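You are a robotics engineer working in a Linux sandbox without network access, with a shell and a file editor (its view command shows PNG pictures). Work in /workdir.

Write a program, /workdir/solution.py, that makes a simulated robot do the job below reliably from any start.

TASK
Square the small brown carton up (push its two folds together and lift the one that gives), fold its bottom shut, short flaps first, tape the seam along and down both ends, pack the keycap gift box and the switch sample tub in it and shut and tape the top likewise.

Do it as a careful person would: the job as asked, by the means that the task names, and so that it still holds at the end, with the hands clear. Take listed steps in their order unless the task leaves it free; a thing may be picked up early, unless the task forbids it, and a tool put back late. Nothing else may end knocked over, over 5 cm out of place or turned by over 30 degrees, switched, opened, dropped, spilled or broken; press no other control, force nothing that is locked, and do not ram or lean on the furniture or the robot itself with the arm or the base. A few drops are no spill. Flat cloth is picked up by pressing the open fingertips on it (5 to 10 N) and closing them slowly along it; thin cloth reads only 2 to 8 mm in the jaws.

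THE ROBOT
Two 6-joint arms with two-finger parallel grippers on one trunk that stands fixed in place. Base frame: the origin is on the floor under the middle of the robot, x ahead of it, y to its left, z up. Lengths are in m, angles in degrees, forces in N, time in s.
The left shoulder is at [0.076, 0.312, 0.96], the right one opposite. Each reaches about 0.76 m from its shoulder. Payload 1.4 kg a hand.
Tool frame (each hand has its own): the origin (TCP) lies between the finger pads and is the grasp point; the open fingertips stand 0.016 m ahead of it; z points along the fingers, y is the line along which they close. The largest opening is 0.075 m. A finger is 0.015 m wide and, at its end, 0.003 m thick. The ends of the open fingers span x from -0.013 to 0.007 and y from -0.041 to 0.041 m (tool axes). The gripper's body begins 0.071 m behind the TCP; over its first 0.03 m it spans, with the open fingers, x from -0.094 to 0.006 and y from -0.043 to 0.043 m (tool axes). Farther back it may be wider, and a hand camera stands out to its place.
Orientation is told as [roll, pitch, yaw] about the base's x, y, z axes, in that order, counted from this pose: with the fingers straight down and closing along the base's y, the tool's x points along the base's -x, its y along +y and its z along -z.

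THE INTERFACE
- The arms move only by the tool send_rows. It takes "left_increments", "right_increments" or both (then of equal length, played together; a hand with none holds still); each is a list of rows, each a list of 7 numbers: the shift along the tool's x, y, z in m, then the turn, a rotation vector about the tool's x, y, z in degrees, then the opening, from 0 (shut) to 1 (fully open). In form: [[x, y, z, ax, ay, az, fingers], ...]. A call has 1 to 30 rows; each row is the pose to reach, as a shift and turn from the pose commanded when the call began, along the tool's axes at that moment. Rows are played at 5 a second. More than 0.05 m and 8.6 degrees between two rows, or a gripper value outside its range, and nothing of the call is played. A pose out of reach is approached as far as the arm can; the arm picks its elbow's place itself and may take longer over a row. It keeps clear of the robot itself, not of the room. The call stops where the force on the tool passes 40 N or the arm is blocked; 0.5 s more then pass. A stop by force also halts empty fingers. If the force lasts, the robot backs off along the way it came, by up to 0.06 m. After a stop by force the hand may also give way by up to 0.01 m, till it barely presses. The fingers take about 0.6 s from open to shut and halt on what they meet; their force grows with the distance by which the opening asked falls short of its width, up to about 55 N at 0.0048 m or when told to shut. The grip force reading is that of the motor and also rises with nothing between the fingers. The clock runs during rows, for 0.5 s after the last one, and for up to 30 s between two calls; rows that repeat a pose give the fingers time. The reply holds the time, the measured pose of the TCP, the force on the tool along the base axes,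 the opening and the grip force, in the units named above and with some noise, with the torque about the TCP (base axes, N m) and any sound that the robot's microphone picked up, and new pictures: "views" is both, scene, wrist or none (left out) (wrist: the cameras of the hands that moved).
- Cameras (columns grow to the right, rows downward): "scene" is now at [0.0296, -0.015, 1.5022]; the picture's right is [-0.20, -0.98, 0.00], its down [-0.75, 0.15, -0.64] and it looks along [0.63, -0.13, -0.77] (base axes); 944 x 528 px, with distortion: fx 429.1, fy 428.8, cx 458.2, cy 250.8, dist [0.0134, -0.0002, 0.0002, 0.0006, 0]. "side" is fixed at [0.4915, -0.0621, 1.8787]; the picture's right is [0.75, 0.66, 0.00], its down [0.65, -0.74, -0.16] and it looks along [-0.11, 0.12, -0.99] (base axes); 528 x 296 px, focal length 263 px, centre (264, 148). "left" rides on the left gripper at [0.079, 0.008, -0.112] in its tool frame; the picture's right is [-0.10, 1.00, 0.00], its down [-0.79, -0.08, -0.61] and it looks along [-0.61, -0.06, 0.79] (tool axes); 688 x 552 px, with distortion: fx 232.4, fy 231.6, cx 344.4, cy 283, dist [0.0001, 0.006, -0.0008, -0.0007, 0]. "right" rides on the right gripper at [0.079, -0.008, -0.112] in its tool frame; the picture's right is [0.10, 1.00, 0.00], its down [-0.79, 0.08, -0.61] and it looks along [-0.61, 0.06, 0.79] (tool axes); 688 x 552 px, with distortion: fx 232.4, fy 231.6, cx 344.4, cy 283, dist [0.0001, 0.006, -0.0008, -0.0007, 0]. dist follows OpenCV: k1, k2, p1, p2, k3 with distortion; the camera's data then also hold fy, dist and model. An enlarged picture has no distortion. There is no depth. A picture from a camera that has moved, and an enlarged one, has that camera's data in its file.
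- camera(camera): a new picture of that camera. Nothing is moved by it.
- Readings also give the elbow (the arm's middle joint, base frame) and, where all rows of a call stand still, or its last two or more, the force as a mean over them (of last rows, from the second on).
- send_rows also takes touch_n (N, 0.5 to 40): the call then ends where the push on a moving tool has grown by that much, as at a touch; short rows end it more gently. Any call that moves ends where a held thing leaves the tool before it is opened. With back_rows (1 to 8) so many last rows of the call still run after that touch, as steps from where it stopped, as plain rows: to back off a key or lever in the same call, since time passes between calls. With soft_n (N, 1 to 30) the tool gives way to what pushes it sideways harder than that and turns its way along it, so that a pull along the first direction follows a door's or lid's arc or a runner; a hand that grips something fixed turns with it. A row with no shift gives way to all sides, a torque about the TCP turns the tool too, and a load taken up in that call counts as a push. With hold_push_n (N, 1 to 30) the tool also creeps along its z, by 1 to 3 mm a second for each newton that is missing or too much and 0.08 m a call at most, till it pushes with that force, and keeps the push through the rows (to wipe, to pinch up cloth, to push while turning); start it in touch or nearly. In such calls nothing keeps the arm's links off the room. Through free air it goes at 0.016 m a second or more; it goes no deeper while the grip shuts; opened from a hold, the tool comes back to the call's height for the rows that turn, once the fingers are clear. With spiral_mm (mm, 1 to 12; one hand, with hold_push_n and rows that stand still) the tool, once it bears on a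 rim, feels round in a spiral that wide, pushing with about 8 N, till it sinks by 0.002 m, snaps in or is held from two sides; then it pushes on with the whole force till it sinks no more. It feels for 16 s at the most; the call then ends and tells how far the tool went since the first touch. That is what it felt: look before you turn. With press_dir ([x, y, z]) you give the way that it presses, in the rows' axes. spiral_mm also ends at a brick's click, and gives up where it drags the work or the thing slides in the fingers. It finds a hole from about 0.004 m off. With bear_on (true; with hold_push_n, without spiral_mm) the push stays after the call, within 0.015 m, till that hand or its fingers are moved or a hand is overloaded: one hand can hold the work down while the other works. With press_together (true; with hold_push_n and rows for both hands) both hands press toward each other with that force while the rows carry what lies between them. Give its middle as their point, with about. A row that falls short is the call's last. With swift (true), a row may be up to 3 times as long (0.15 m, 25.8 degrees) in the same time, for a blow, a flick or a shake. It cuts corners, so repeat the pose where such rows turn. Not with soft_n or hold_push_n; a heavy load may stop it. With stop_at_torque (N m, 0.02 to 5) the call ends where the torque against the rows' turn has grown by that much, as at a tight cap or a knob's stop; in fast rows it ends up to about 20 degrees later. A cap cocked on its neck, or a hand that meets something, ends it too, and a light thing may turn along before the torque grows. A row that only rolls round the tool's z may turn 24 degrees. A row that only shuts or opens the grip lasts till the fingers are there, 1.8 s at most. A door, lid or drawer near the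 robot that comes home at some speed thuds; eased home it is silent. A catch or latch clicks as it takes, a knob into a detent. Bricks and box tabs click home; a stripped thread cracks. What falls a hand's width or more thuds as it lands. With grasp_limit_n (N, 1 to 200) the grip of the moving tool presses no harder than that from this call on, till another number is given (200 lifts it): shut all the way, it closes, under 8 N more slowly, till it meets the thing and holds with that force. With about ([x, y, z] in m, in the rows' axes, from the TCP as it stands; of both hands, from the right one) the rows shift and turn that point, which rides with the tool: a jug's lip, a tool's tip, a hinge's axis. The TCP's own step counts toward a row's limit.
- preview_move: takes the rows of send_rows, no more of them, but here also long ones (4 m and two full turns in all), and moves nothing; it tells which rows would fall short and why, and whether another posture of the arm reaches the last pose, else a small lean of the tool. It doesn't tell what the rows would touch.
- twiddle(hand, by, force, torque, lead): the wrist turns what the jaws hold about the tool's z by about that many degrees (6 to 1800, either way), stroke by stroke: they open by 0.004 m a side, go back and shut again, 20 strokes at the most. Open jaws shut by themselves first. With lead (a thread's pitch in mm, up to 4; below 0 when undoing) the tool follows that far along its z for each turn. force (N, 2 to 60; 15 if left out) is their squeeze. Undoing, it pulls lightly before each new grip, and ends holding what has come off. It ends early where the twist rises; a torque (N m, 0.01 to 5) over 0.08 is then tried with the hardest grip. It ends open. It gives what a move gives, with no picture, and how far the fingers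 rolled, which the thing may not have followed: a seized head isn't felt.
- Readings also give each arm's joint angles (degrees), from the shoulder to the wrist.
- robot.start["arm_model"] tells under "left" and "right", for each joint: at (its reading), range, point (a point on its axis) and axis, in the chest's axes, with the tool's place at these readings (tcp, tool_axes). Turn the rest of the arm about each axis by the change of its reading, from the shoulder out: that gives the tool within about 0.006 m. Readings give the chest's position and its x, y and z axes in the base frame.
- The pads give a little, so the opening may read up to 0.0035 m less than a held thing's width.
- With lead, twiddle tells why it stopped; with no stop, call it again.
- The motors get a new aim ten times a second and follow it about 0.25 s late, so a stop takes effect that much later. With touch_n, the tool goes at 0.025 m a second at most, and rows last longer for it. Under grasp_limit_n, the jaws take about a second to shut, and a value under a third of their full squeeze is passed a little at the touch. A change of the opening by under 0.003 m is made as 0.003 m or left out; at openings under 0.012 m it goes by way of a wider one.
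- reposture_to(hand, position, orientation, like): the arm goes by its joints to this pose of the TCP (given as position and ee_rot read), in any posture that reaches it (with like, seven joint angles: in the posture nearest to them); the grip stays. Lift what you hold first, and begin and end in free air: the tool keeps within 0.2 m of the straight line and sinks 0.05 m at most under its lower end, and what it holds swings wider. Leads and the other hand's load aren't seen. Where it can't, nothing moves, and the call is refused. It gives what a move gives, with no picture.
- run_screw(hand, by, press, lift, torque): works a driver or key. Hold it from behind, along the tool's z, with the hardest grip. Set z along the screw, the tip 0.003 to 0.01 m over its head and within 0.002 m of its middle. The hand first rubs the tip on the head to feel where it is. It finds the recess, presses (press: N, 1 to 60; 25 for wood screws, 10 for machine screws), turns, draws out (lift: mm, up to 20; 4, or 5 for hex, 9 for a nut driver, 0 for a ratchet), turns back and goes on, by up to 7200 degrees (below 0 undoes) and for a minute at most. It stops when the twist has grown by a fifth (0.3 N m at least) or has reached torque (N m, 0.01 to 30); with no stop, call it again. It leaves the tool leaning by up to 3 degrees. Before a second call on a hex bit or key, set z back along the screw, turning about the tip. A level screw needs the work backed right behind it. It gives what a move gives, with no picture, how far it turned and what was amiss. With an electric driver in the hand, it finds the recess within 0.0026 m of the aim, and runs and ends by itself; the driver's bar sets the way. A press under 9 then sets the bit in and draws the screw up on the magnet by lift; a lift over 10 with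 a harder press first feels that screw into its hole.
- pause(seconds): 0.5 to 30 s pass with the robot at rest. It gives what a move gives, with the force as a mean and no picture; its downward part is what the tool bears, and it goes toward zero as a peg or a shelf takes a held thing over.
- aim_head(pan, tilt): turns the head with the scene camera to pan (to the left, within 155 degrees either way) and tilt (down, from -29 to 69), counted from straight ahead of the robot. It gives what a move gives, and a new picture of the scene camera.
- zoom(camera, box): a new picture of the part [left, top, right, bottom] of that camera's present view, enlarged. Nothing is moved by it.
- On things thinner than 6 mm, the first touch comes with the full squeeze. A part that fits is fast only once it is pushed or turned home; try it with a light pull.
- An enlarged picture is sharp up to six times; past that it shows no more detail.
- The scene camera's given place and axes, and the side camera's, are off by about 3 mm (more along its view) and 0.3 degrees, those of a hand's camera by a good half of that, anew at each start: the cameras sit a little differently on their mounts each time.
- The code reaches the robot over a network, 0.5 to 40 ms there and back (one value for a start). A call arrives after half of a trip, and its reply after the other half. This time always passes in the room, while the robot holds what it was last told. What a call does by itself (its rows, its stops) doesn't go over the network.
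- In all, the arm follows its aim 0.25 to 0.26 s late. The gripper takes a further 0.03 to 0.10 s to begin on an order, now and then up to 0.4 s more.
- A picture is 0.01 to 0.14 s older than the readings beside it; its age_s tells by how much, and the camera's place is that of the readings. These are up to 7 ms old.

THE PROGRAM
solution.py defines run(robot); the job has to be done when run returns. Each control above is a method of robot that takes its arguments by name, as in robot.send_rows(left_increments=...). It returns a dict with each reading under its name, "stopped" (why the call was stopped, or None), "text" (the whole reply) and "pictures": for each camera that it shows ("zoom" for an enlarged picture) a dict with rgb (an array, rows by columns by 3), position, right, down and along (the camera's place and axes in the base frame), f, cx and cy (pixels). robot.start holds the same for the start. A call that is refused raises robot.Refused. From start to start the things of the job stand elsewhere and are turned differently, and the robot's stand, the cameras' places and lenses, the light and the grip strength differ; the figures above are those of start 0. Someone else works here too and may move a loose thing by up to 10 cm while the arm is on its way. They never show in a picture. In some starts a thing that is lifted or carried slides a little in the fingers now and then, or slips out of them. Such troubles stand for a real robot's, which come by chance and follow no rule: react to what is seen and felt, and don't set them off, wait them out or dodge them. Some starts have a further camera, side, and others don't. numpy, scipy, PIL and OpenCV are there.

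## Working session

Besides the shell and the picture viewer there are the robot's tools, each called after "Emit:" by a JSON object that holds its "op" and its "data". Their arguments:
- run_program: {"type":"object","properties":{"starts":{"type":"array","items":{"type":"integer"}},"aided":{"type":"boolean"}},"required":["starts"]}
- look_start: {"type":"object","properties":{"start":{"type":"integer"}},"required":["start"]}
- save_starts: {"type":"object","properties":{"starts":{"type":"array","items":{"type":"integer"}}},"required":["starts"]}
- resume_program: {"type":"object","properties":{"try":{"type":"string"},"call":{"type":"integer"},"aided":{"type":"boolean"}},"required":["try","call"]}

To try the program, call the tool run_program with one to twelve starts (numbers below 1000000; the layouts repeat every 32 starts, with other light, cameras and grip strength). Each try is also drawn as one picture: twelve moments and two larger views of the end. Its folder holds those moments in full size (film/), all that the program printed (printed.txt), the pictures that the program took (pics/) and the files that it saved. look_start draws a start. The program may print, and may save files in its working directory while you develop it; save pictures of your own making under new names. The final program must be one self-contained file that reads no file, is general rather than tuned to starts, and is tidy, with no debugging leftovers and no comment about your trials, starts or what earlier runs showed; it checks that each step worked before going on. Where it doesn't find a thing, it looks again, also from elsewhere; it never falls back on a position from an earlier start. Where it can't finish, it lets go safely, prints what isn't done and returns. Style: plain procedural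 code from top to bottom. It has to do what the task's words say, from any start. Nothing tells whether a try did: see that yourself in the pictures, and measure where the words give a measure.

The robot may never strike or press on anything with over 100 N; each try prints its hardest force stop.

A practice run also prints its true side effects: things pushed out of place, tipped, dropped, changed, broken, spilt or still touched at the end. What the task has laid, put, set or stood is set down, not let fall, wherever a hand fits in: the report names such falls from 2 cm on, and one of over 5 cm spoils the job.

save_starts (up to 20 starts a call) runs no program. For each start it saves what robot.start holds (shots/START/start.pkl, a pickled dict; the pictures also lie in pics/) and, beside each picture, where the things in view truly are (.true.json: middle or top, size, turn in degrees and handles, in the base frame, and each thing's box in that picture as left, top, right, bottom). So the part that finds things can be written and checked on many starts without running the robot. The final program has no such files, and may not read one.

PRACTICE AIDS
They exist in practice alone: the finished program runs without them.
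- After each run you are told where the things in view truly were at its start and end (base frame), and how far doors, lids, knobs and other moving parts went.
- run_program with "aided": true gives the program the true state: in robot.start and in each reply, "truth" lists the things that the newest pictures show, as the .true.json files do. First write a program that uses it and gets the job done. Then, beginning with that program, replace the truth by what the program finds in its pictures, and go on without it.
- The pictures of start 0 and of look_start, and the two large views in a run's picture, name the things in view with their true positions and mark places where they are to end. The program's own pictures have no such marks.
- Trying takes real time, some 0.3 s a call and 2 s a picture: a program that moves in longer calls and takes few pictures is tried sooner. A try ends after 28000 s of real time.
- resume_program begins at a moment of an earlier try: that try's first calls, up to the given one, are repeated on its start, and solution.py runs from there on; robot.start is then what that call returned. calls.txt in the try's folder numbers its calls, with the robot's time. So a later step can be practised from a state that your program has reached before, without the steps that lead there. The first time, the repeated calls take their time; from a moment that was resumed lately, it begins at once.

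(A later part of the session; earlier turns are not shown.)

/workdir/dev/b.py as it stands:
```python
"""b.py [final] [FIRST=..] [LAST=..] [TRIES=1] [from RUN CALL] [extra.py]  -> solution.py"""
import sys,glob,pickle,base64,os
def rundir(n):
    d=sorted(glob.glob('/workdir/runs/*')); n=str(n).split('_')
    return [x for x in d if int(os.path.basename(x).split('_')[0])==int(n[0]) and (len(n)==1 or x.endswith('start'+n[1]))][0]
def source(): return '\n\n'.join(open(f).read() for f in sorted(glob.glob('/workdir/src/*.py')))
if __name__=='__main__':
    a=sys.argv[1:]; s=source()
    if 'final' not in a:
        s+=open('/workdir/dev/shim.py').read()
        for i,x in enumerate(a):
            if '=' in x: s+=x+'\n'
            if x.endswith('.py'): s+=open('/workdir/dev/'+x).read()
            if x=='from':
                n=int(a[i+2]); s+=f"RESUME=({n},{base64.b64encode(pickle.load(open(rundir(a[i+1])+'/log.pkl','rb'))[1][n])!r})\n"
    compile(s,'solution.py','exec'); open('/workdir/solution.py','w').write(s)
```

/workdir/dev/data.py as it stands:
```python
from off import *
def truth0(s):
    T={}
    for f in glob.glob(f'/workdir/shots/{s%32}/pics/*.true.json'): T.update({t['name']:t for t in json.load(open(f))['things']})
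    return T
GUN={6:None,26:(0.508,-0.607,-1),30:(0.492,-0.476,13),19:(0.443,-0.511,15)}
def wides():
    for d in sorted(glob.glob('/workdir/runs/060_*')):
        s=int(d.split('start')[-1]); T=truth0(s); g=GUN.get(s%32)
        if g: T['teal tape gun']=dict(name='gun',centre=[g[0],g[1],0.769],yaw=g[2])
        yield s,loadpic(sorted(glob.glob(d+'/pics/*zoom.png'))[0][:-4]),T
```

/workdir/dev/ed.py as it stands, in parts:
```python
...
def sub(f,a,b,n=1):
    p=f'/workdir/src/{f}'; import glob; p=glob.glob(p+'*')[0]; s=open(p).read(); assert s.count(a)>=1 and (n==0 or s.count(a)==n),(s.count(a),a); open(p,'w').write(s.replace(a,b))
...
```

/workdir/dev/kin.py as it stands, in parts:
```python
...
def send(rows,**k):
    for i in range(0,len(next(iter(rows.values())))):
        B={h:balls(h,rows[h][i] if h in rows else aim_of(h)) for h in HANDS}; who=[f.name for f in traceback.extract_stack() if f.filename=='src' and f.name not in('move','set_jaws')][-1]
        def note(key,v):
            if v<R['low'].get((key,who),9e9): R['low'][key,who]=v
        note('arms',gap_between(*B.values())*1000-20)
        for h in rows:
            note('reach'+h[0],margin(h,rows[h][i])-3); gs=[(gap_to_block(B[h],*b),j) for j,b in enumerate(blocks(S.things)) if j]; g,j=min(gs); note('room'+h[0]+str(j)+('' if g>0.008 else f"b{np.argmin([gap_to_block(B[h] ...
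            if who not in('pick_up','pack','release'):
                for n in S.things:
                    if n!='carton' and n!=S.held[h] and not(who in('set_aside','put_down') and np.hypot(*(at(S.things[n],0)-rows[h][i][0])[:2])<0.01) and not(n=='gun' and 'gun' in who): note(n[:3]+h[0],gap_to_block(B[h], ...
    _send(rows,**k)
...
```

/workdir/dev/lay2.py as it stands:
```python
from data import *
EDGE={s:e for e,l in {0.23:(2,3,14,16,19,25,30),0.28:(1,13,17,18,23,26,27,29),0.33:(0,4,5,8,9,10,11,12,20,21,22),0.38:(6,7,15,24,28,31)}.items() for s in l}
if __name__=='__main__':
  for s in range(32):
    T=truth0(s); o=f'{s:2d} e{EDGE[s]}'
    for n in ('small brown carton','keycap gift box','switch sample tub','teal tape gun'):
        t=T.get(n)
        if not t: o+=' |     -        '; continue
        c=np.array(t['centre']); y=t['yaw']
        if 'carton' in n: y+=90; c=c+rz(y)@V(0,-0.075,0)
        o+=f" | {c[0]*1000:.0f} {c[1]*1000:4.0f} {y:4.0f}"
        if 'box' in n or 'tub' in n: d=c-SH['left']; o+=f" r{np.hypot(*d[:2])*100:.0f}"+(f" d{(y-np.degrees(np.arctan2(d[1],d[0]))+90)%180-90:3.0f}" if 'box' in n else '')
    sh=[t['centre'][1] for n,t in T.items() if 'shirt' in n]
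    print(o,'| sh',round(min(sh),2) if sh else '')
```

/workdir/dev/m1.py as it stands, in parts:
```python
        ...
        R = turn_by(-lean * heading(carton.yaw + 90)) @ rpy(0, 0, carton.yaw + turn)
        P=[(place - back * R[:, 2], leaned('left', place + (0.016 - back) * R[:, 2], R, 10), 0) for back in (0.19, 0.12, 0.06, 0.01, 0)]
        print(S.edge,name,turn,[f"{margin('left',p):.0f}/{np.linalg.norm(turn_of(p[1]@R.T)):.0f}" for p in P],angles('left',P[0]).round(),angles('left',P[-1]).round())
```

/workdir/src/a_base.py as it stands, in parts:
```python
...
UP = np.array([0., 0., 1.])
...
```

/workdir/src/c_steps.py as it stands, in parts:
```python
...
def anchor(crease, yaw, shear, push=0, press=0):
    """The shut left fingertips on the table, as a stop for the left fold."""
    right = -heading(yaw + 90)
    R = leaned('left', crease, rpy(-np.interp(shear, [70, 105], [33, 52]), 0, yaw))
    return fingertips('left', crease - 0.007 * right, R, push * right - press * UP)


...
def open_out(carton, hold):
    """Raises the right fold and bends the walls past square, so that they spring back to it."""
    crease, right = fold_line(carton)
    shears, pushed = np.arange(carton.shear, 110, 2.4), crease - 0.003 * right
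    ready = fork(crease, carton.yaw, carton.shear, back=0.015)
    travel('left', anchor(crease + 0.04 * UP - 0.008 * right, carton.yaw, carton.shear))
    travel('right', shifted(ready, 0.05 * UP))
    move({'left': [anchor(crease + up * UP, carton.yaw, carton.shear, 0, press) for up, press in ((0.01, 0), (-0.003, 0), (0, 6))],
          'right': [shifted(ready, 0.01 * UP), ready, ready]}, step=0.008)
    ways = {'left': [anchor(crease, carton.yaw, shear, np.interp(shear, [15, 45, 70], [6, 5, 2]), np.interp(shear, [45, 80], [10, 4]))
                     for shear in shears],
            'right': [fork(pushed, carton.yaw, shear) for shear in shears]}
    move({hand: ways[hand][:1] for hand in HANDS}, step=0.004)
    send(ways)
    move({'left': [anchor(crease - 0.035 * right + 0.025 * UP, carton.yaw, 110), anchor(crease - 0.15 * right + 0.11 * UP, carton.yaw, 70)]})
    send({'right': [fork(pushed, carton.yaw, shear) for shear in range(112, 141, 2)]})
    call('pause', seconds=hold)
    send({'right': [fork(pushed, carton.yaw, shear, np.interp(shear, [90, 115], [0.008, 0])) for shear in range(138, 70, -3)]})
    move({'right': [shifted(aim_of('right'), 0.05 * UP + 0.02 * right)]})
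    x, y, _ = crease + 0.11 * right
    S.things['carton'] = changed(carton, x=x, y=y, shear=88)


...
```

```bash
cd /workdir/dev; cat > e_.py <<'E'
from ed import *
sub('d_tape',"R, 10), 0) for back in","R, 10 + 40 * back), 0) for back in")
E
cat ed.py; python3 e_.py; (NOISE=1 LAST=3 timeout 280 python3 kin.py 23 30 17 15 > ../tmp/k1.txt &  NOISE=2 timeout 280 python3 kin.py 23 24 > ../tmp/k2.txt; wait); cat ../tmp/k1.txt ../tmp/k2.txt
```

```text
"""helpers for editing src"""
def sub(f,a,b,n=1):
    p=f'/workdir/src/{f}'; import glob; p=glob.glob(p+'*')[0]; s=open(p).read(); assert s.count(a)>=1 and (n==0 or s.count(a)==n),(s.count(a),a); open(p,'w').write(s.replace(a,b))
def cut(f,a,b,new):
    import glob; p=glob.glob(f'/workdir/src/{f}*')[0]; s=open(p).read(); i=s.index(a); j=s.index(b,i+1) if b else len(s); open(p,'w').write(s[:i]+new+s[j:])
23 0.28 t207 1:tubl@put_down=-3 1:gifl@put_down=-6 2:tubl@open_out=-14 gif 0.338,0.265 tub 0.460,0.265
30 0.23 t142 1:gifl@put_down=-16 gif 0.340,0.265 tub 0.462,0.265
17 0.28 t138 gif 0.346,0.265 tub 0.467,0.265
15 0.38 t146 gif 0.445,0.265 tub 0.562,0.265
23 0.28 t800 1:tubl@put_down=-5 1:gifl@put_down=-16 2:tubl@open_out=-12
24 0.38 t752
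```

```bash
cd /workdir/dev; sed -e "s/note(n\[:3\]+h\[0\],gap_to_block(B\[h\],\*block_of(n))\*1000-8)/(note(n[:3]+h[0],gap_to_block(B[h],*block_of(n))*1000-8), gap_to_block(B[h],*block_of(n))<0.004 and who!='travel' and print(who,n,i,len(rows[h]),round(gap_to_block(B[h],*block_of(n))*1000), (j:=np.argmin([gap_to_block(B[h][k:k+1],*block_of(n)) for k in range(len(B[h]))])), B[h][j].round(3), rows[h][i][0].round(3), rows[h][i][1][:,2].round(2), vars(S.things[n])))/" kin.py > kin2.py; NOISE=1 LAST=2 python3 kin2.py 23 30 | cut -c1-260
```

```text
put_down gift box 0 2 2 14 [0.336 0.304 0.78  0.002] [0.333 0.265 0.794] [-0.  0. -1.] {'x': np.float64(0.37505439324826073), 'y': np.float64(0.3041610667426606), 'yaw': 168.0, 'in_view': 1}
open_out tub 0 7 -6 15 [0.438 0.226 0.785 0.018] [0.43  0.138 0.758] [ 0.   -0.78 -0.63] {'x': np.float64(0.45987655248489656), 'y': np.float64(0.265), 'yaw': 0, 'in_view': 1}
open_out tub 1 7 0 15 [0.438 0.243 0.8   0.018] [0.43  0.154 0.775] [-0.   -0.79 -0.62] {'x': np.float64(0.45987655248489656), 'y': np.float64(0.265), 'yaw': 0, 'in_view': 1}
23 0.28 t133 1:tubl@put_down=-3 1:gifl@put_down=-6 2:tubl@open_out=-14 gif 0.338,0.265 tub 0.460,0.265
put_down gift box 0 3 -8 4 [0.343 0.226 0.77  0.002] [0.34  0.265 0.784] [ 0. -0. -1.] {'x': np.float64(0.3291745858628794), 'y': np.float64(0.21572899991954758), 'yaw': 102.0, 'in_view': 1}
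30 0.23 t119 1:gifl@put_down=-16 gif 0.340,0.265 tub 0.462,0.265
```

```bash
cd /workdir/dev; cat > e_.py <<'E'
from ed import *
sub('c_steps',"anchor(crease - 0.035 * right + 0.025 * UP, carton.yaw, 110)","anchor(crease - 0.02 * right + 0.03 * UP, carton.yaw, 110)")
E
python3 e_.py; NOISE=1 LAST=2 python3 kin2.py 23 | cut -c1-260; python3 b.py QUIET=1 xends.py; cat shim.py | head -80
```

```text
put_down gift box 0 2 2 14 [0.336 0.304 0.78  0.002] [0.333 0.265 0.794] [-0.  0. -1.] {'x': np.float64(0.37505439324826073), 'y': np.float64(0.3041610667426606), 'yaw': 168.0, 'in_view': 1}
open_out tub 0 8 2 15 [0.438 0.219 0.788 0.018] [0.43  0.13  0.761] [ 0.   -0.78 -0.63] {'x': np.float64(0.45987655248489656), 'y': np.float64(0.265), 'yaw': 0, 'in_view': 1}
23 0.28 t134 1:tubl@put_down=-3 1:gifl@put_down=-6 2:tubl@open_out=-6 gif 0.338,0.265 tub 0.460,0.265


# ======== DEV SHIM
import pickle, time, base64, traceback
np.set_printoptions(precision=4, suppress=True, linewidth=200)
D = SimpleNamespace(n=0, log=[], known={}, states={}, step=0, pics=0, after={})
LONG = {'carton': 'small brown carton', 'gift box': 'keycap gift box', 'tub': 'switch sample tub', 'gun': 'teal tape gun'}
_call, _sighting, _solve = call, sighting, solve_error
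_print, QUIET, _logf = print, False, open('log.txt', 'w')
def print(*a, **k):
    _print(*a, file=_logf, flush=True); t = ' '.join(map(str, a))
    if not QUIET or t.startswith(('While', 'EXC', 'GAVE', 'Not done', '== END', '!')) or '>>' in t: _print(f'({D.step}:{D.n}) ' * QUIET + t)
def state():
    d = {k: v for k, v in vars(S).items() if k not in ('robot', 'reply', 'head')}
    if hasattr(S, 'head'): d['head'] = {**S.head, 'rgb': S.head['rgb'].shape}
    return pickle.dumps((d, D.step, D.known))
def call(control, **kw):
    D.states[D.n] = D.states.get(D.n) or state()
    t0 = time.time(); D.n += 1; r = _call(control, **kw)
    D.known.update({t['name']: {**t, 'n': D.n} for t in r.get('truth') or [] if 'shirt' not in t['name']})
    D.log.append((D.n, control, kw, {k: v for k, v in r.items() if k != 'pictures'}, time.time() - t0, [f.name for f in traceback.extract_stack()[-6:-1]]))
    odd = [l[:200] for l in r['text'].split('\n') if l.startswith(('stopped', 'the ', 'left hand', 'right hand')) and 'stops so far' not in l]
    if odd and not r.get('stopped'): print(f'[{D.n}] >>', odd)
    return r
def status():
    return ' '.join(''.join(w[0] for w in n.replace('back', 'K').split()[3:]) + f"={t['now']:.0f}" for n, t in sorted(D.known.items(), key=lambda a: a[0].split()[::-1]) if 'moves' in t and abs(t['now']) > 1.5)
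def true_of(name):
    t = D.known.get(LONG[name])
    if not t or t['n'] != D.n: return ''
    c, yaw = np.array(t['centre']), t['yaw']
    if name == 'carton':
        w = D.known.get('small brown carton left wall', {}).get('now', 2); yaw += 90; g = S.things['carton']
        if g.lying and not g.sealed: c = c - 0.075 * cos(w) * heading(yaw + 90)
        elif not g.lying:
            if g.sealed: yaw += 180
            c = c + 0.0768 * heading(yaw - (90 - w)); yaw = wrap(yaw, 180)
    return f" T {c[0]*1000:.0f},{c[1]*1000:.0f},{c[2]*1000:.0f} y{yaw:.0f}" + (f" t{t['tilt']}" if t['tilt'] else '') + (' ' + status() if name == 'carton' else '')
_fit = fit
def fit(picture, name, guess, window, turn, spans={}):
    t = _fit(picture, name, guess, window, turn, spans); D.log.append((D.n, 'fit', name, guess, t, spans, picture['shown'].shape, cv2.imencode('.png', picture['shown'])[1], {k: picture[k] for k in ('position', 'right', 'down', 'along')}, S.edge))
    if name in S.things or name != 'carton': tr = true_of(name)
    else: tr = ''
    print(f"[{D.n}] {'w ' if 'reading' in picture else ''}{name} {t.x*1000:.0f},{t.y*1000:.0f} y{t.yaw:.0f}", *(f'{k[0]}{getattr(t, k):.0f}' for k in spans), f"v{t.in_view:.2f} e{t.edges:.2f} c{t.colour:.2f}".replace('0.', '.') + tr)
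    return t
def solve_error(hand, views, scene):
    m = _solve(hand, views, scene); print(hand, (S.error[hand] * np.repeat([1, 1000, 1], [6, 6, 2])).round(1), round(m, 2)); return m
def show(tag, *hands):
    f = lambda v, n=0: ','.join(f'{x:.{n}f}' for x in v)
    for h in hands: print(f"[{D.n}] {tag} {h[0]} tip={f(tip_of(h)*1000)} d={f((tool(h)[0]-aim_of(h)[0])*1000)} F={f(S.reply[h+'_wrist_force'])} o={jaws(h)*1000:.1f}")
def peek(tag='', cam='scene'):
    call('camera', camera=cam); print(f'[{D.n}] {tag}', true_of('carton'))
FIRST, LAST, RESUME, BODY, TRIES, EVERY, CAMS, STOP, BOX = 0, 99, None, None, 3, 1, [], 9999, [300,150,660,352]
def run(robot):
    begin(robot); first = FIRST
    if RESUME:
        D.n, blob = RESUME; d, step, D.known = pickle.loads(base64.b64decode(blob)); vars(S).update(d); first = FIRST or step
        S.head = {**S.head, 'rgb': np.zeros(S.head['rgb'], np.uint8)}
    try:
        if BODY: S.tries = 0; BODY()
        for D.step in range(first, min(LAST + 1, len(STEPS))):
            words, step = STEPS[D.step]; D.states[D.n] = state(); print(f"== {D.step} [{D.n}] t{S.reply['t']:.0f} {words}")
            if TRIES == 1: S.tries = 0; step()
            elif not attempt(words, step): print('GAVE UP'); break
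            if D.step in (10, 11, 12) and all(LONG[n] in D.known for n in LONG):
                t = D.known[LONG['carton']]; Y = rz(t['yaw'] + 90); c = np.array(t['centre']) - 0.0768 * Y[:, 0]
                if D.step == 12: print('! in carton', *(f"{n} {(1000 * Y.T @ (np.array(D.known[LONG[n]]['centre']) - c)).round()} y{wrap(D.known[LONG[n]]['yaw'] - t['yaw'], 180):.0f} n{D.known[LONG[n]]['n']}" for n in ITEMS), status())
        else: D.step += 1; print(f"== END [{D.n}] t{S.reply['t']:.0f}")
    except Exception as e:
        print('EXC', repr(e), [f'{f.name}:{f.lineno}' for f in traceback.extract_tb(e.__traceback__)][1:])
    finally:
        D.states[D.n] = state(); pickle.dump((D.log, D.states), open('log.pkl', 'wb'))
```

Emit:
{"op": "run_program", "data": {"starts": [47,49,51,52,53,54,55,56], "aided": true}}

```text
start 47: the program ran to its end; ended at 1209 s after 581 calls; force stops 0; side effects: none; picture: runs/089_start47/film.png
truly, at the start (base frame, m): small brown carton middle [0.528, -0.202, 0.742], turned -98.0 degrees; keycap gift box middle [0.555, 0.028, 0.758], turned 103.0 degrees; small brown carton inside top [0.484, -0.196, 0.818], turned -98.0 degrees; switch sample tub middle [0.497, 0.143, 0.761], turned -79.0 degrees; small brown carton back bottom flap middle [0.42, -0.338, 0.751], turned to 0.0 degrees (shut 90.0, open 0.0); small brown carton front bottom flap middle [0.44, -0.19, 0.742], turned to 0.0 degrees (shut 90.0, open 0.0); small brown carton left bottom flap middle [0.449, -0.156, 0.748], turned to 0.0 degrees (shut 90.0, open 0.0); small brown carton back wall middle [0.508, -0.35, 0.751], turned to 178.0 degrees (shut 90.0, open 0.0); folded green t-shirt middle [0.536, 0.414, 0.77], turned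 -89.0 degrees; folded green t-shirt middle [0.533, 0.405, 0.75], turned -91.0 degrees; small brown carton left wall middle [0.533, -0.167, 0.748], turned to 2.0 degrees (shut 90.0, open 0.0); small brown carton back top flap middle [0.596, -0.363, 0.751], turned to 0.0 degrees (shut 90.0, open 0.0); small brown carton front top flap middle [0.616, -0.214, 0.742], turned to 0.0 degrees (shut 90.0, open 0.0); small brown carton left top flap middle [0.617, -0.179, 0.748], turned to 0.0 degrees (shut 90.0, open 0.0)
truly, at the end (base frame, m): small brown carton middle [0.548, 0.062, 0.792], turned -71.0 degrees; keycap gift box middle [0.519, 0.044, 0.765], turned 109.0 degrees; small brown carton inside top [0.475, 0.036, 0.748], turned -71.0 degrees; switch sample tub middle [0.455, 0.024, 0.765], turned 158.0 degrees; teal tape gun middle [0.483, -0.541, 0.769], turned 30.0 degrees; folded green t-shirt middle [0.536, 0.414, 0.77], turned -89.0 degrees; folded green t-shirt middle [0.533, 0.405, 0.75], turned -91.0 degrees; small brown carton left wall middle [0.439, 0.139, 0.792], turned to 87.5 degrees (shut 90.0, open 0.0); small brown carton left top flap middle [0.453, 0.104, 0.833], turned to 99.5 degrees (shut 90.0, open 0.0); small brown carton left bottom flap middle [0.453, 0.103, 0.745], turned to 89.7 degrees (shut 90.0, open 0.0)
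truly, parts that move: small brown carton back bottom flap turns from 90 (shut) to 0 (open) degrees: 0 at the start, -9.2 to 90.4 on the way, 90 at the end; small brown carton front bottom flap turns from 90 (shut) to 0 (open) degrees: 0 at the start, -1 to 90.4 on the way, 90 at the end; small brown carton left bottom flap turns from 90 (shut) to 0 (open) degrees: 0 at the start, 0 to 154.5 on the way, 89.7 at the end; small brown carton back wall turns from 90 (shut) to 0 (open) degrees: 178 at the start, 45 to 178 on the way, 92.5 at the end; small brown carton left wall turns from 90 (shut) to 0 (open) degrees: 2 at the start, 2 to 135 on the way, 87.5 at the end; small brown carton back top flap turns from 90 (shut) to 0 (open) degrees: 0 at the start, -5.9 to 12.5 on the way, -0.9 at the end; small brown carton front top flap turns from 90 (shut) to 0 (open) degrees: 0 at the start, -8.5 to 7.4 on the way, -1.3 at the end; small brown carton left top flap turns from 90 (shut) to 0 (open) degrees: 0 at the start, 0 to 163.4 on the way, 99.5 at the end
(7:279) While shutting and taping the bottom: no tape was laid on the second end.
(7:308) While shutting and taping the bottom: the right hand cannot reach.
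(11:471) While packing the tub: the tub does not go down.
(11:495) While packing the tub: the tub does not go down.
(12:541) While folding the top's short flaps: a short flap stands up again.
(12:554) While folding the top's short flaps: a short flap stands up again.
(12:567) While folding the top's short flaps: a short flap stands up again.
(12:580) While folding the top's short flaps: a short flap stands up again.
(12:581) GAVE UP

start 49: the program ran to its end; ended at 1027 s after 509 calls; force stops 1, the hardest at 54 N; side effects: none; picture: runs/089_start49/film.png
truly, at the start (base frame, m): small brown carton middle [0.455, -0.125, 0.742], turned -90.0 degrees; keycap gift box middle [0.54, 0.149, 0.758], turned -149.0 degrees; small brown carton inside top [0.41, -0.125, 0.818], turned -90.0 degrees; switch sample tub middle [0.587, 0.027, 0.761], turned 156.0 degrees; small brown carton back bottom flap middle [0.366, -0.275, 0.751], turned to 0.0 degrees (shut 90.0, open 0.0); small brown carton front bottom flap middle [0.366, -0.125, 0.742], turned to 0.0 degrees (shut 90.0, open 0.0); small brown carton left bottom flap middle [0.37, -0.09, 0.748], turned to 0.0 degrees (shut 90.0, open 0.0); small brown carton back wall middle [0.455, -0.275, 0.751], turned to 178.0 degrees (shut 90.0, open 0.0); folded green t-shirt middle [0.436, 0.464, 0.77], turned -89.0 degrees; small brown carton left wall middle [0.455, -0.09, 0.748], turned to 2.0 degrees (shut 90.0, open 0.0); folded green t-shirt middle [0.433, 0.455, 0.75], turned -91.0 degrees; small brown carton back top flap middle [0.544, -0.275, 0.751], turned to 0.0 degrees (shut 90.0, open 0.0); small brown carton front top flap middle [0.544, -0.125, 0.742], turned to 0.0 degrees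 (shut 90.0, open 0.0); small brown carton left top flap middle [0.54, -0.09, 0.748], turned to 0.0 degrees (shut 90.0, open 0.0); macro pad leaflet middle [0.721, -0.25, 0.873], turned 90.0 degrees; teal tape gun middle [0.494, -0.541, 0.769], turned 10.0 degrees
truly, at the end (base frame, m): small brown carton middle [0.495, -0.08, 0.792], turned -45.0 degrees; keycap gift box middle [0.474, -0.105, 0.765], turned 135.0 degrees; small brown carton inside top [0.44, -0.134, 0.748], turned -45.0 degrees; switch sample tub middle [0.43, -0.158, 0.765], turned 110.0 degrees; folded green t-shirt middle [0.436, 0.464, 0.77], turned -89.0 degrees; folded green t-shirt middle [0.433, 0.455, 0.75], turned -91.0 degrees; small brown carton back top flap middle [0.417, -0.166, 0.843], turned to 90.4 degrees (shut 90.0, open 0.0); small brown carton back wall middle [0.39, -0.193, 0.792], turned to 92.5 degrees (shut 90.0, open 0.0); teal tape gun middle [0.484, -0.544, 0.769], turned 9.0 degrees; small brown carton right top flap middle [0.493, -0.19, 0.837], turned to 93.2 degrees (shut 90.0, open 0.0); small brown carton right wall middle [0.521, -0.216, 0.792], turned to 87.5 degrees (shut 90.0, open 0.0); small brown carton back bottom flap middle [0.417, -0.166, 0.742], turned to 90.0 degrees (shut 90.0, open 0.0); small brown carton left top flap middle [0.391, -0.083, 0.836], turned to 94.7 degrees (shut 90.0, open 0.0); small brown carton front top flap middle [0.467, -0.107, 0.843], turned to 90.4 degrees (shut 90.0, open 0.0); small brown carton left wall middle [0.363, -0.057, 0.792], turned to 87.5 degrees (shut 90.0, open 0.0); small brown carton left bottom flap middle [0.391, -0.083, 0.745], turned to 89.7 degrees (shut 90.0, open 0.0)
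truly, parts that move: small brown carton back bottom flap turns from 90 (shut) to 0 (open) degrees: 0 at the start, -12.2 to 90.4 on the way, 90 at the end; small brown carton front bottom flap turns from 90 (shut) to 0 (open) degrees: 0 at the start, -2.9 to 90.4 on the way, 90 at the end; small brown carton left bottom flap turns from 90 (shut) to 0 (open) degrees: 0 at the start, -2.1 to 155.2 on the way, 89.7 at the end; small brown carton back wall turns from 90 (shut) to 0 (open) degrees: 178 at the start, 45 to 178 on the way, 92.5 at the end; small brown carton left wall turns from 90 (shut) to 0 (open) degrees: 2 at the start, 2 to 135 on the way, 87.5 at the end; small brown carton back top flap turns from 90 (shut) to 0 (open) degrees: 0 at the start, -4.5 to 90.4 on the way, 90.4 at the end; small brown carton front top flap turns from 90 (shut) to 0 (open) degrees: 0 at the start, -8.8 to 90.4 on the way, 90.4 at the end; small brown carton left top flap turns from 90 (shut) to 0 (open) degrees: 0 at the start, 0 to 156.8 on the way, 94.7 at the end
(10:337) While packing the gift box: a move was stopped (stopped in row 4 (left hand): the force on the tool passed its limit at 54 N (the readings are from after the stop); the commanded pose is now the measured one).
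(11:370) [370] >> ['the left forearm leant on something, up to 5 N']
(11:371) [371] >> ['the left forearm leant on something, up to 5 N']
(12:392) ! in carton gift box [ 44.  -3. -27.] y0 n392 tub [-23. -10. -27.] y-24 n392 Kbf=90 fbf=90 lbf=90 rbf=90 ltf=95 rtf=93 Kw=93 lw=87 rw=87
(16:509) == END [509] t1027

start 51: the program ran to its end; ended at 1014 s after 505 calls; force stops 0; side effects: none; picture: runs/089_start51/film.png
truly, at the start (base frame, m): small brown carton middle [0.435, -0.097, 0.742], turned -88.0 degrees; keycap gift box middle [0.432, 0.155, 0.758], turned 126.0 degrees; small brown carton inside top [0.39, -0.099, 0.818], turned -88.0 degrees; switch sample tub middle [0.293, 0.189, 0.761], turned 29.0 degrees; folded green t-shirt middle [0.386, 0.514, 0.77], turned -89.0 degrees; folded green t-shirt middle [0.383, 0.505, 0.75], turned -91.0 degrees; small brown carton back bottom flap middle [0.352, -0.251, 0.751], turned to 0.0 degrees (shut 90.0, open 0.0); small brown carton front bottom flap middle [0.346, -0.101, 0.742], turned to 0.0 degrees (shut 90.0, open 0.0); small brown carton left bottom flap middle [0.349, -0.066, 0.748], turned to 0.0 degrees (shut 90.0, open 0.0); small brown carton back wall middle [0.441, -0.247, 0.751], turned to 178.0 degrees (shut 90.0, open 0.0); small brown carton left wall middle [0.433, -0.062, 0.748], turned to 2.0 degrees (shut 90.0, open 0.0); small brown carton back top flap middle [0.53, -0.243, 0.751], turned to 0.0 degrees (shut 90.0, open 0.0); small brown carton front top flap middle [0.524, -0.093, 0.742], turned to 0.0 degrees (shut 90.0, open 0.0); small brown carton left top flap middle [0.518, -0.058, 0.748], turned to 0.0 degrees (shut 90.0, open 0.0); macro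 pad leaflet middle [0.671, -0.2, 0.873], turned 90.0 degrees; teal tape gun middle [0.443, -0.511, 0.769], turned 15.0 degrees
truly, at the end (base frame, m): small brown carton middle [0.481, -0.115, 0.792], turned -52.0 degrees; keycap gift box middle [0.455, -0.137, 0.765], turned 130.0 degrees; small brown carton inside top [0.42, -0.162, 0.748], turned -52.0 degrees; switch sample tub middle [0.403, -0.182, 0.765], turned -24.0 degrees; folded green t-shirt middle [0.386, 0.514, 0.77], turned -89.0 degrees; folded green t-shirt middle [0.383, 0.505, 0.75], turned -91.0 degrees; small brown carton back top flap middle [0.393, -0.191, 0.843], turned to 90.3 degrees (shut 90.0, open 0.0); teal tape gun middle [0.44, -0.509, 0.769], turned 15.0 degrees; small brown carton back wall middle [0.363, -0.214, 0.792], turned to 92.6 degrees (shut 90.0, open 0.0); small brown carton right top flap middle [0.466, -0.224, 0.838], turned to 92.2 degrees (shut 90.0, open 0.0); small brown carton right wall middle [0.491, -0.253, 0.792], turned to 87.4 degrees (shut 90.0, open 0.0); small brown carton front top flap middle [0.45, -0.138, 0.843], turned to 90.3 degrees (shut 90.0, open 0.0); small brown carton left top flap middle [0.378, -0.105, 0.839], turned to 90.5 degrees (shut 90.0, open 0.0); small brown carton back bottom flap middle [0.393, -0.191, 0.742], turned to 90.0 degrees (shut 90.0, open 0.0); small brown carton left wall middle [0.353, -0.076, 0.792], turned to 87.4 degrees (shut 90.0, open 0.0); small brown carton front bottom flap middle [0.45, -0.138, 0.742], turned to 90.0 degrees (shut 90.0, open 0.0)
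truly, parts that move: small brown carton back bottom flap turns from 90 (shut) to 0 (open) degrees: 0 at the start, -11.5 to 90.4 on the way, 90 at the end; small brown carton front bottom flap turns from 90 (shut) to 0 (open) degrees: 0 at the start, -2.6 to 90.4 on the way, 90 at the end; small brown carton left bottom flap turns from 90 (shut) to 0 (open) degrees: 0 at the start, -0.7 to 153.8 on the way, 89.7 at the end; small brown carton back wall turns from 90 (shut) to 0 (open) degrees: 178 at the start, 45 to 178 on the way, 92.6 at the end; small brown carton left wall turns from 90 (shut) to 0 (open) degrees: 2 at the start, 2 to 135 on the way, 87.4 at the end; small brown carton back top flap turns from 90 (shut) to 0 (open) degrees: 0 at the start, -4.9 to 90.4 on the way, 90.3 at the end; small brown carton front top flap turns from 90 (shut) to 0 (open) degrees: 0 at the start, -8 to 90.3 on the way, 90.3 at the end; small brown carton left top flap turns from 90 (shut) to 0 (open) degrees: 0 at the start, 0 to 149.4 on the way, 90.5 at the end
(10:338) While packing the gift box: the left hand has no hold of the gift box.
(12:393) ! in carton gift box [ 43.  -3. -27.] y2 n393 tub [-25.  -7. -27.] y29 n393 Kbf=90 fbf=90 lbf=90 rbf=90 ltf=90 rtf=92 Kw=93 lw=87 rw=87
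(16:505) == END [505] t1014

start 52: the program ran to its end; ended at 1006 s after 505 calls; force stops 0; side effects: none; picture: runs/089_start52/film.png
truly, at the start (base frame, m): small brown carton middle [0.505, -0.125, 0.742], turned -90.0 degrees; keycap gift box middle [0.416, 0.146, 0.758], turned 9.0 degrees; small brown carton inside top [0.46, -0.125, 0.818], turned -90.0 degrees; switch sample tub middle [0.59, 0.04, 0.761], turned 36.0 degrees; small brown carton front bottom flap middle [0.416, -0.125, 0.742], turned to 0.0 degrees (shut 90.0, open 0.0); small brown carton back bottom flap middle [0.416, -0.275, 0.751], turned to 0.0 degrees (shut 90.0, open 0.0); small brown carton left bottom flap middle [0.42, -0.09, 0.748], turned to 0.0 degrees (shut 90.0, open 0.0); small brown carton back wall middle [0.505, -0.275, 0.751], turned to 178.0 degrees (shut 90.0, open 0.0); small brown carton left wall middle [0.505, -0.09, 0.748], turned to 2.0 degrees (shut 90.0, open 0.0); small brown carton front top flap middle [0.594, -0.125, 0.742], turned to 0.0 degrees (shut 90.0, open 0.0); small brown carton left top flap middle [0.59, -0.09, 0.748], turned to 0.0 degrees (shut 90.0, open 0.0); small brown carton back top flap middle [0.594, -0.275, 0.751], turned to 0.0 degrees (shut 90.0, open 0.0)
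truly, at the end (base frame, m): small brown carton middle [0.496, -0.053, 0.792], turned -38.0 degrees; keycap gift box middle [0.477, -0.079, 0.765], turned -37.0 degrees; small brown carton inside top [0.449, -0.113, 0.748], turned -38.0 degrees; switch sample tub middle [0.436, -0.135, 0.765], turned 13.0 degrees; folded green t-shirt middle [0.486, 0.464, 0.77], turned -89.0 degrees; folded green t-shirt middle [0.483, 0.455, 0.75], turned -91.0 degrees; small brown carton back wall middle [0.407, -0.178, 0.792], turned to 92.5 degrees (shut 90.0, open 0.0); small brown carton back top flap middle [0.43, -0.148, 0.843], turned to 90.3 degrees (shut 90.0, open 0.0); teal tape gun middle [0.535, -0.536, 0.769], turned 10.0 degrees; small brown carton right top flap middle [0.509, -0.162, 0.838], turned to 91.7 degrees (shut 90.0, open 0.0); small brown carton right wall middle [0.54, -0.184, 0.792], turned to 87.5 degrees (shut 90.0, open 0.0); small brown carton left top flap middle [0.394, -0.069, 0.837], turned to 93.3 degrees (shut 90.0, open 0.0); small brown carton back bottom flap middle [0.43, -0.148, 0.742], turned to 90.0 degrees (shut 90.0, open 0.0); small brown carton front top flap middle [0.473, -0.083, 0.843], turned to 90.4 degrees (shut 90.0, open 0.0); small brown carton left wall middle [0.363, -0.047, 0.792], turned to 87.5 degrees (shut 90.0, open 0.0)
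truly, parts that move: small brown carton front bottom flap turns from 90 (shut) to 0 (open) degrees: 0 at the start, -5.5 to 90.4 on the way, 90 at the end; small brown carton back bottom flap turns from 90 (shut) to 0 (open) degrees: 0 at the start, -8.5 to 90.4 on the way, 90 at the end; small brown carton left bottom flap turns from 90 (shut) to 0 (open) degrees: 0 at the start, -0.2 to 153.7 on the way, 89.7 at the end; small brown carton back wall turns from 90 (shut) to 0 (open) degrees: 178 at the start, 45 to 178 on the way, 92.5 at the end; small brown carton left wall turns from 90 (shut) to 0 (open) degrees: 2 at the start, 2 to 135 on the way, 87.5 at the end; small brown carton front top flap turns from 90 (shut) to 0 (open) degrees: 0 at the start, -8 to 90.4 on the way, 90.4 at the end; small brown carton left top flap turns from 90 (shut) to 0 (open) degrees: 0 at the start, 0 to 154.6 on the way, 93.3 at the end; small brown carton back top flap turns from 90 (shut) to 0 (open) degrees: 0 at the start, -4.2 to 90.4 on the way, 90.3 at the end
(12:390) ! in carton gift box [ 45.  -1. -27.] y2 n390 tub [-25.  -4. -27.] y51 n390 Kbf=90 fbf=90 lbf=90 rbf=90 ltf=93 rtf=92 Kw=93 lw=87 rw=87
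(16:505) == END [505] t1006

start 53: the program ran to its end; ended at 1023 s after 501 calls; force stops 0; side effects: none; picture: runs/089_start53/film.png
truly, at the start (base frame, m): small brown carton middle [0.51, -0.128, 0.742], turned -102.0 degrees; keycap gift box middle [0.541, 0.07, 0.758], turned -154.0 degrees; small brown carton inside top [0.466, -0.119, 0.818], turned -102.0 degrees; switch sample tub middle [0.407, 0.069, 0.761], turned -164.0 degrees; small brown carton back bottom flap middle [0.391, -0.255, 0.751], turned to 0.0 degrees (shut 90.0, open 0.0); small brown carton front bottom flap middle [0.423, -0.109, 0.742], turned to 0.0 degrees (shut 90.0, open 0.0); small brown carton left bottom flap middle [0.435, -0.076, 0.748], turned to 0.0 degrees (shut 90.0, open 0.0); small brown carton back wall middle [0.477, -0.275, 0.751], turned to 178.0 degrees (shut 90.0, open 0.0); folded green t-shirt middle [0.486, 0.414, 0.77], turned -89.0 degrees; small brown carton left wall middle [0.517, -0.094, 0.748], turned to 2.0 degrees (shut 90.0, open 0.0); folded green t-shirt middle [0.483, 0.405, 0.75], turned -91.0 degrees; small brown carton back top flap middle [0.564, -0.294, 0.751], turned to 0.0 degrees (shut 90.0, open 0.0); small brown carton front top flap middle [0.597, -0.147, 0.742], turned to 0.0 degrees (shut 90.0, open 0.0); small brown carton left top flap middle [0.6, -0.112, 0.748], turned to 0.0 degrees (shut 90.0, open 0.0)
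truly, at the end (base frame, m): small brown carton middle [0.49, -0.054, 0.792], turned -37.0 degrees; keycap gift box middle [0.471, -0.079, 0.765], turned 142.0 degrees; small brown carton inside top [0.443, -0.115, 0.748], turned -37.0 degrees; switch sample tub middle [0.431, -0.135, 0.765], turned 143.0 degrees; folded green t-shirt middle [0.486, 0.414, 0.77], turned -89.0 degrees; folded green t-shirt middle [0.483, 0.405, 0.75], turned -91.0 degrees; small brown carton back wall middle [0.402, -0.18, 0.792], turned to 92.6 degrees (shut 90.0, open 0.0); small brown carton back top flap middle [0.425, -0.15, 0.843], turned to 90.3 degrees (shut 90.0, open 0.0); small brown carton right top flap middle [0.503, -0.163, 0.839], turned to 90.8 degrees (shut 90.0, open 0.0); small brown carton right wall middle [0.535, -0.185, 0.792], turned to 87.4 degrees (shut 90.0, open 0.0); small brown carton left top flap middle [0.388, -0.071, 0.837], turned to 93.4 degrees (shut 90.0, open 0.0); small brown carton back bottom flap middle [0.425, -0.15, 0.742], turned to 90.0 degrees (shut 90.0, open 0.0); small brown carton front top flap middle [0.467, -0.084, 0.843], turned to 90.4 degrees (shut 90.0, open 0.0); teal tape gun middle [0.573, -0.6, 0.769], turned 4.0 degrees; small brown carton left wall middle [0.357, -0.049, 0.792], turned to 87.4 degrees (shut 90.0, open 0.0)
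truly, parts that move: small brown carton back bottom flap turns from 90 (shut) to 0 (open) degrees: 0 at the start, -9.3 to 90.3 on the way, 90 at the end; small brown carton front bottom flap turns from 90 (shut) to 0 (open) degrees: 0 at the start, -1.8 to 90.4 on the way, 90 at the end; small brown carton left bottom flap turns from 90 (shut) to 0 (open) degrees: 0 at the start, 0 to 154.8 on the way, 89.7 at the end; small brown carton back wall turns from 90 (shut) to 0 (open) degrees: 178 at the start, 45 to 178 on the way, 92.6 at the end; small brown carton left wall turns from 90 (shut) to 0 (open) degrees: 2 at the start, 2 to 135 on the way, 87.4 at the end; small brown carton back top flap turns from 90 (shut) to 0 (open) degrees: 0 at the start, -4.3 to 90.3 on the way, 90.3 at the end; small brown carton front top flap turns from 90 (shut) to 0 (open) degrees: 0 at the start, -8.9 to 90.4 on the way, 90.4 at the end; small brown carton left top flap turns from 90 (shut) to 0 (open) degrees: 0 at the start, 0 to 154.9 on the way, 93.4 at the end
(12:389) ! in carton gift box [ 45.   0. -27.] y-1 n389 tub [-24.  -3. -27.] y1 n389 Kbf=90 fbf=90 lbf=90 rbf=90 ltf=94 rtf=92 Kw=93 lw=87 rw=87
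(16:501) == END [501] t1023

start 54: the program ran to its end; ended at 1030 s after 505 calls; force stops 0; side effects: none; picture: runs/089_start54/film.png
truly, at the start (base frame, m): small brown carton middle [0.497, -0.07, 0.742], turned -72.0 degrees; keycap gift box middle [0.467, 0.147, 0.758], turned 178.0 degrees; small brown carton inside top [0.455, -0.084, 0.818], turned -72.0 degrees; switch sample tub middle [0.68, 0.023, 0.761], turned 140.0 degrees; folded green t-shirt middle [0.486, 0.464, 0.77], turned -89.0 degrees; folded green t-shirt middle [0.483, 0.455, 0.75], turned -91.0 degrees; small brown carton left bottom flap middle [0.406, -0.063, 0.748], turned to 0.0 degrees (shut 90.0, open 0.0); small brown carton front bottom flap middle [0.413, -0.098, 0.742], turned to 0.0 degrees (shut 90.0, open 0.0); small brown carton back bottom flap middle [0.46, -0.24, 0.751], turned to 0.0 degrees (shut 90.0, open 0.0); small brown carton left wall middle [0.486, -0.036, 0.748], turned to 2.0 degrees (shut 90.0, open 0.0); small brown carton back wall middle [0.545, -0.212, 0.751], turned to 178.0 degrees (shut 90.0, open 0.0); small brown carton left top flap middle [0.567, -0.01, 0.748], turned to 0.0 degrees (shut 90.0, open 0.0); small brown carton front top flap middle [0.582, -0.042, 0.742], turned to 0.0 degrees (shut 90.0, open 0.0); small brown carton back top flap middle [0.629, -0.184, 0.751], turned to 0.0 degrees (shut 90.0, open 0.0); green t-shirt middle [0.554, 0.8, 0.742], its own corners (two of the hem, then the upper outer ends) [[0.372, 0.665, 0.742], [0.372, 0.934, 0.745], [0.642, 1.009, 0.743], [0.642, 0.591, 0.743]], the middle of its top edge [0.715, 0.8, 0.742], 100% lying open
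truly, at the end (base frame, m): small brown carton middle [0.493, -0.051, 0.792], turned -38.0 degrees; keycap gift box middle [0.475, -0.08, 0.765], turned 143.0 degrees; small brown carton inside top [0.446, -0.111, 0.748], turned -38.0 degrees; switch sample tub middle [0.435, -0.134, 0.765], turned 146.0 degrees; folded green t-shirt middle [0.486, 0.464, 0.77], turned -89.0 degrees; folded green t-shirt middle [0.483, 0.455, 0.75], turned -91.0 degrees; small brown carton back wall middle [0.404, -0.176, 0.792], turned to 92.6 degrees (shut 90.0, open 0.0); small brown carton back top flap middle [0.428, -0.146, 0.843], turned to 90.3 degrees (shut 90.0, open 0.0); small brown carton right top flap middle [0.506, -0.16, 0.838], turned to 91.5 degrees (shut 90.0, open 0.0); teal tape gun middle [0.556, -0.547, 0.769], turned 2.0 degrees; small brown carton right wall middle [0.537, -0.182, 0.792], turned to 87.4 degrees (shut 90.0, open 0.0); small brown carton left top flap middle [0.392, -0.067, 0.837], turned to 92.9 degrees (shut 90.0, open 0.0); small brown carton back bottom flap middle [0.428, -0.146, 0.742], turned to 90.0 degrees (shut 90.0, open 0.0); small brown carton front top flap middle [0.47, -0.081, 0.843], turned to 90.4 degrees (shut 90.0, open 0.0); small brown carton left wall middle [0.36, -0.045, 0.792], turned to 87.4 degrees (shut 90.0, open 0.0)
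truly, parts that move: small brown carton left bottom flap turns from 90 (shut) to 0 (open) degrees: 0 at the start, 0 to 154.7 on the way, 89.7 at the end; small brown carton front bottom flap turns from 90 (shut) to 0 (open) degrees: 0 at the start, -1.1 to 90.4 on the way, 90 at the end; small brown carton back bottom flap turns from 90 (shut) to 0 (open) degrees: 0 at the start, -11.9 to 90.4 on the way, 90 at the end; small brown carton left wall turns from 90 (shut) to 0 (open) degrees: 2 at the start, 2 to 135 on the way, 87.4 at the end; small brown carton back wall turns from 90 (shut) to 0 (open) degrees: 178 at the start, 45 to 178 on the way, 92.6 at the end; small brown carton left top flap turns from 90 (shut) to 0 (open) degrees: 0 at the start, 0 to 153.9 on the way, 92.9 at the end; small brown carton front top flap turns from 90 (shut) to 0 (open) degrees: 0 at the start, -8.2 to 90.4 on the way, 90.4 at the end; small brown carton back top flap turns from 90 (shut) to 0 (open) degrees: 0 at the start, -4.1 to 90.4 on the way, 90.3 at the end
(7:275) [275] >> ["right hand out of reach, approached as far as the arm can: row 1 (row 1: the arm can't take that pose from this posture; short by 0.0 m and 3.0 degrees)"]
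(12:393) ! in carton gift box [ 42.  -3. -27.] y2 n393 tub [-24.  -6. -27.] y4 n393 Kbf=90 fbf=90 lbf=90 rbf=90 ltf=93 rtf=92 Kw=93 lw=87 rw=87
(16:505) == END [505] t1030

start 55: the program ran to its end; ended at 1170 s after 594 calls; force stops 0; side effects: none; picture: runs/089_start55/film.png
truly, at the start (base frame, m): small brown carton middle [0.455, 0.025, 0.742], turned -90.0 degrees; keycap gift box middle [0.38, 0.306, 0.758], turned 168.0 degrees; small brown carton inside top [0.41, 0.025, 0.818], turned -90.0 degrees; switch sample tub middle [0.421, 0.221, 0.761], turned -15.0 degrees; small brown carton left bottom flap middle [0.37, 0.06, 0.748], turned to 0.0 degrees (shut 90.0, open 0.0); small brown carton left wall middle [0.455, 0.06, 0.748], turned to 2.0 degrees (shut 90.0, open 0.0); small brown carton front bottom flap middle [0.366, 0.025, 0.742], turned to 0.0 degrees (shut 90.0, open 0.0); teal tape gun middle [0.494, -0.391, 0.769], turned 10.0 degrees; small brown carton left top flap middle [0.54, 0.06, 0.748], turned to 0.0 degrees (shut 90.0, open 0.0); small brown carton front top flap middle [0.544, 0.025, 0.742], turned to 0.0 degrees (shut 90.0, open 0.0); small brown carton right bottom flap middle [0.37, -0.16, 0.744], turned to -0.0 degrees (shut 90.0, open 0.0); small brown carton back bottom flap middle [0.366, -0.125, 0.751], turned to 0.0 degrees (shut 90.0, open 0.0); small brown carton right wall middle [0.455, -0.16, 0.744], turned to 2.0 degrees (shut 90.0, open 0.0); small brown carton back wall middle [0.455, -0.125, 0.751], turned to 178.0 degrees (shut 90.0, open 0.0); folded green t-shirt middle [0.436, 0.615, 0.77], turned -89.0 degrees; folded green t-shirt middle [0.433, 0.605, 0.75], turned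 -91.0 degrees
truly, at the end (base frame, m): small brown carton middle [0.514, -0.086, 0.792], turned -43.0 degrees; keycap gift box middle [0.493, -0.112, 0.765], turned 137.0 degrees; small brown carton inside top [0.461, -0.142, 0.748], turned -43.0 degrees; switch sample tub middle [0.446, -0.163, 0.765], turned -58.0 degrees; small brown carton back top flap middle [0.439, -0.175, 0.843], turned to 90.3 degrees (shut 90.0, open 0.0); teal tape gun middle [0.487, -0.391, 0.769], turned 10.0 degrees; small brown carton back wall middle [0.413, -0.203, 0.792], turned to 92.6 degrees (shut 90.0, open 0.0); folded green t-shirt middle [0.436, 0.615, 0.77], turned -89.0 degrees; folded green t-shirt middle [0.433, 0.605, 0.75], turned -91.0 degrees; small brown carton right top flap middle [0.516, -0.196, 0.838], turned to 92.0 degrees (shut 90.0, open 0.0); small brown carton right wall middle [0.545, -0.221, 0.792], turned to 87.4 degrees (shut 90.0, open 0.0); small brown carton left top flap middle [0.411, -0.093, 0.837], turned to 92.5 degrees (shut 90.0, open 0.0); small brown carton back bottom flap middle [0.439, -0.175, 0.742], turned to 90.0 degrees (shut 90.0, open 0.0); small brown carton front top flap middle [0.487, -0.114, 0.843], turned to 90.4 degrees (shut 90.0, open 0.0); small brown carton left wall middle [0.382, -0.068, 0.792], turned to 87.4 degrees (shut 90.0, open 0.0); small brown carton left bottom flap middle [0.411, -0.093, 0.745], turned to 89.7 degrees (shut 90.0, open 0.0)
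truly, parts that move: small brown carton left bottom flap turns from 90 (shut) to 0 (open) degrees: 0 at the start, 0 to 158.6 on the way, 89.7 at the end; small brown carton left wall turns from 90 (shut) to 0 (open) degrees: 2 at the start, 2 to 135 on the way, 87.4 at the end; small brown carton front bottom flap turns from 90 (shut) to 0 (open) degrees: 0 at the start, -6 to 90.5 on the way, 90 at the end; small brown carton left top flap turns from 90 (shut) to 0 (open) degrees: 0 at the start, 0 to 153.2 on the way, 92.5 at the end; small brown carton front top flap turns from 90 (shut) to 0 (open) degrees: 0 at the start, -8.6 to 90.4 on the way, 90.4 at the end; small brown carton right bottom flap turns from 90 (shut) to 0 (open) degrees: -0 at the start, -0 to 155.5 on the way, 89.9 at the end; small brown carton back bottom flap turns from 90 (shut) to 0 (open) degrees: 0 at the start, -19.4 to 90.4 on the way, 90 at the end; small brown carton right wall turns from 90 (shut) to 0 (open) degrees: 2 at the start, 2 to 91.3 on the way, 87.4 at the end
(4:164) While folding the bottom's short flaps: the carton has been moved.
(12:419) ! in carton gift box [ 44.  -3. -27.] y0 n419 tub [-25.  -4. -27.] y-15 n419 Kbf=90 fbf=90 lbf=90 rbf=90 ltf=93 rtf=92 Kw=93 lw=87 rw=87
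(14:508) While shutting and taping the top: the tape was not cut.
(16:594) == END [594] t1170

start 56: the program ran to its end; ended at 398 s after 196 calls; force stops 0; side effects: none; picture: runs/089_start56/film.png
truly, at the start (base frame, m): small brown carton middle [0.495, -0.178, 0.742], turned -72.0 degrees; keycap gift box middle [0.602, 0.1, 0.758], turned 96.0 degrees; small brown carton inside top [0.453, -0.192, 0.818], turned -72.0 degrees; switch sample tub middle [0.494, 0.098, 0.761], turned 42.0 degrees; folded green t-shirt middle [0.536, 0.414, 0.77], turned -89.0 degrees; folded green t-shirt middle [0.533, 0.405, 0.75], turned -91.0 degrees; small brown carton back bottom flap middle [0.457, -0.348, 0.751], turned to 0.0 degrees (shut 90.0, open 0.0); small brown carton right bottom flap middle [0.472, -0.381, 0.744], turned to -0.0 degrees (shut 90.0, open 0.0); green t-shirt middle [0.604, 0.75, 0.742], its own corners (two of the hem, then the upper outer ends) [[0.422, 0.615, 0.742], [0.422, 0.884, 0.745], [0.692, 0.959, 0.743], [0.692, 0.541, 0.743]], the middle of its top edge [0.765, 0.75, 0.742], 100% lying open; small brown carton front bottom flap middle [0.411, -0.206, 0.742], turned to 0.0 degrees (shut 90.0, open 0.0); small brown carton back wall middle [0.542, -0.321, 0.751], turned to 178.0 degrees (shut 90.0, open 0.0)
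truly, at the end (base frame, m): small brown carton middle [0.43, -0.168, 0.866], turned -38.0 degrees; keycap gift box middle [0.444, 0.262, 0.758], turned 180.0 degrees; small brown carton inside top [0.477, -0.108, 0.911], turned -38.0 degrees; switch sample tub middle [0.56, 0.265, 0.761], turned 101.0 degrees; small brown carton front bottom flap middle [0.43, -0.169, 0.955], turned to -0.1 degrees (shut 90.0, open 0.0); folded green t-shirt middle [0.536, 0.414, 0.77], turned -89.0 degrees; folded green t-shirt middle [0.533, 0.405, 0.75], turned -91.0 degrees; small brown carton front top flap middle [0.43, -0.168, 0.778], turned to 0.7 degrees (shut 90.0, open 0.0); small brown carton right bottom flap middle [0.539, -0.154, 0.912], turned to 91.1 degrees (shut 90.0, open 0.0); small brown carton left bottom flap middle [0.421, -0.066, 0.912], turned to 92.1 degrees (shut 90.0, open 0.0); small brown carton right wall middle [0.568, -0.178, 0.866], turned to 87.4 degrees (shut 90.0, open 0.0); small brown carton left wall middle [0.391, -0.041, 0.866], turned to 87.4 degrees (shut 90.0, open 0.0); small brown carton right top flap middle [0.568, -0.178, 0.782], turned to -0.0 degrees (shut 90.0, open 0.0); small brown carton back bottom flap middle [0.529, -0.051, 0.955], turned to 0.4 degrees (shut 90.0, open 0.0)
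truly, parts that move: small brown carton back bottom flap turns from 90 (shut) to 0 (open) degrees: 0 at the start, -9.6 to 0.8 on the way, 0.4 at the end; small brown carton right bottom flap turns from 90 (shut) to 0 (open) degrees: -0 at the start, -0.9 to 150.7 on the way, 91.1 at the end; small brown carton front bottom flap turns from 90 (shut) to 0 (open) degrees: 0 at the start, -0.1 to 0 on the way, -0.1 at the end; small brown carton back wall turns from 90 (shut) to 0 (open) degrees: 178 at the start, 45 to 178 on the way, 92.6 at the end; small brown carton left bottom flap turns from 90 (shut) to 0 (open) degrees: 0 at the start, 0 to 152.6 on the way, 92.1 at the end; small brown carton left wall turns from 90 (shut) to 0 (open) degrees: 2 at the start, 2 to 135 on the way, 87.4 at the end; small brown carton left top flap turns from 90 (shut) to 0 (open) degrees: 0 at the start, 0 to 0 on the way, 0 at the end; small brown carton front top flap turns from 90 (shut) to 0 (open) degrees: 0 at the start, 0 to 2.6 on the way, 0.7 at the end
(6:186) While turning the tape gun: the right hand cannot reach.
(6:189) While turning the tape gun: the right hand cannot reach.
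(6:192) While turning the tape gun: the right hand cannot reach.
(6:195) While turning the tape gun: the right hand cannot reach.
(6:196) GAVE UP
```

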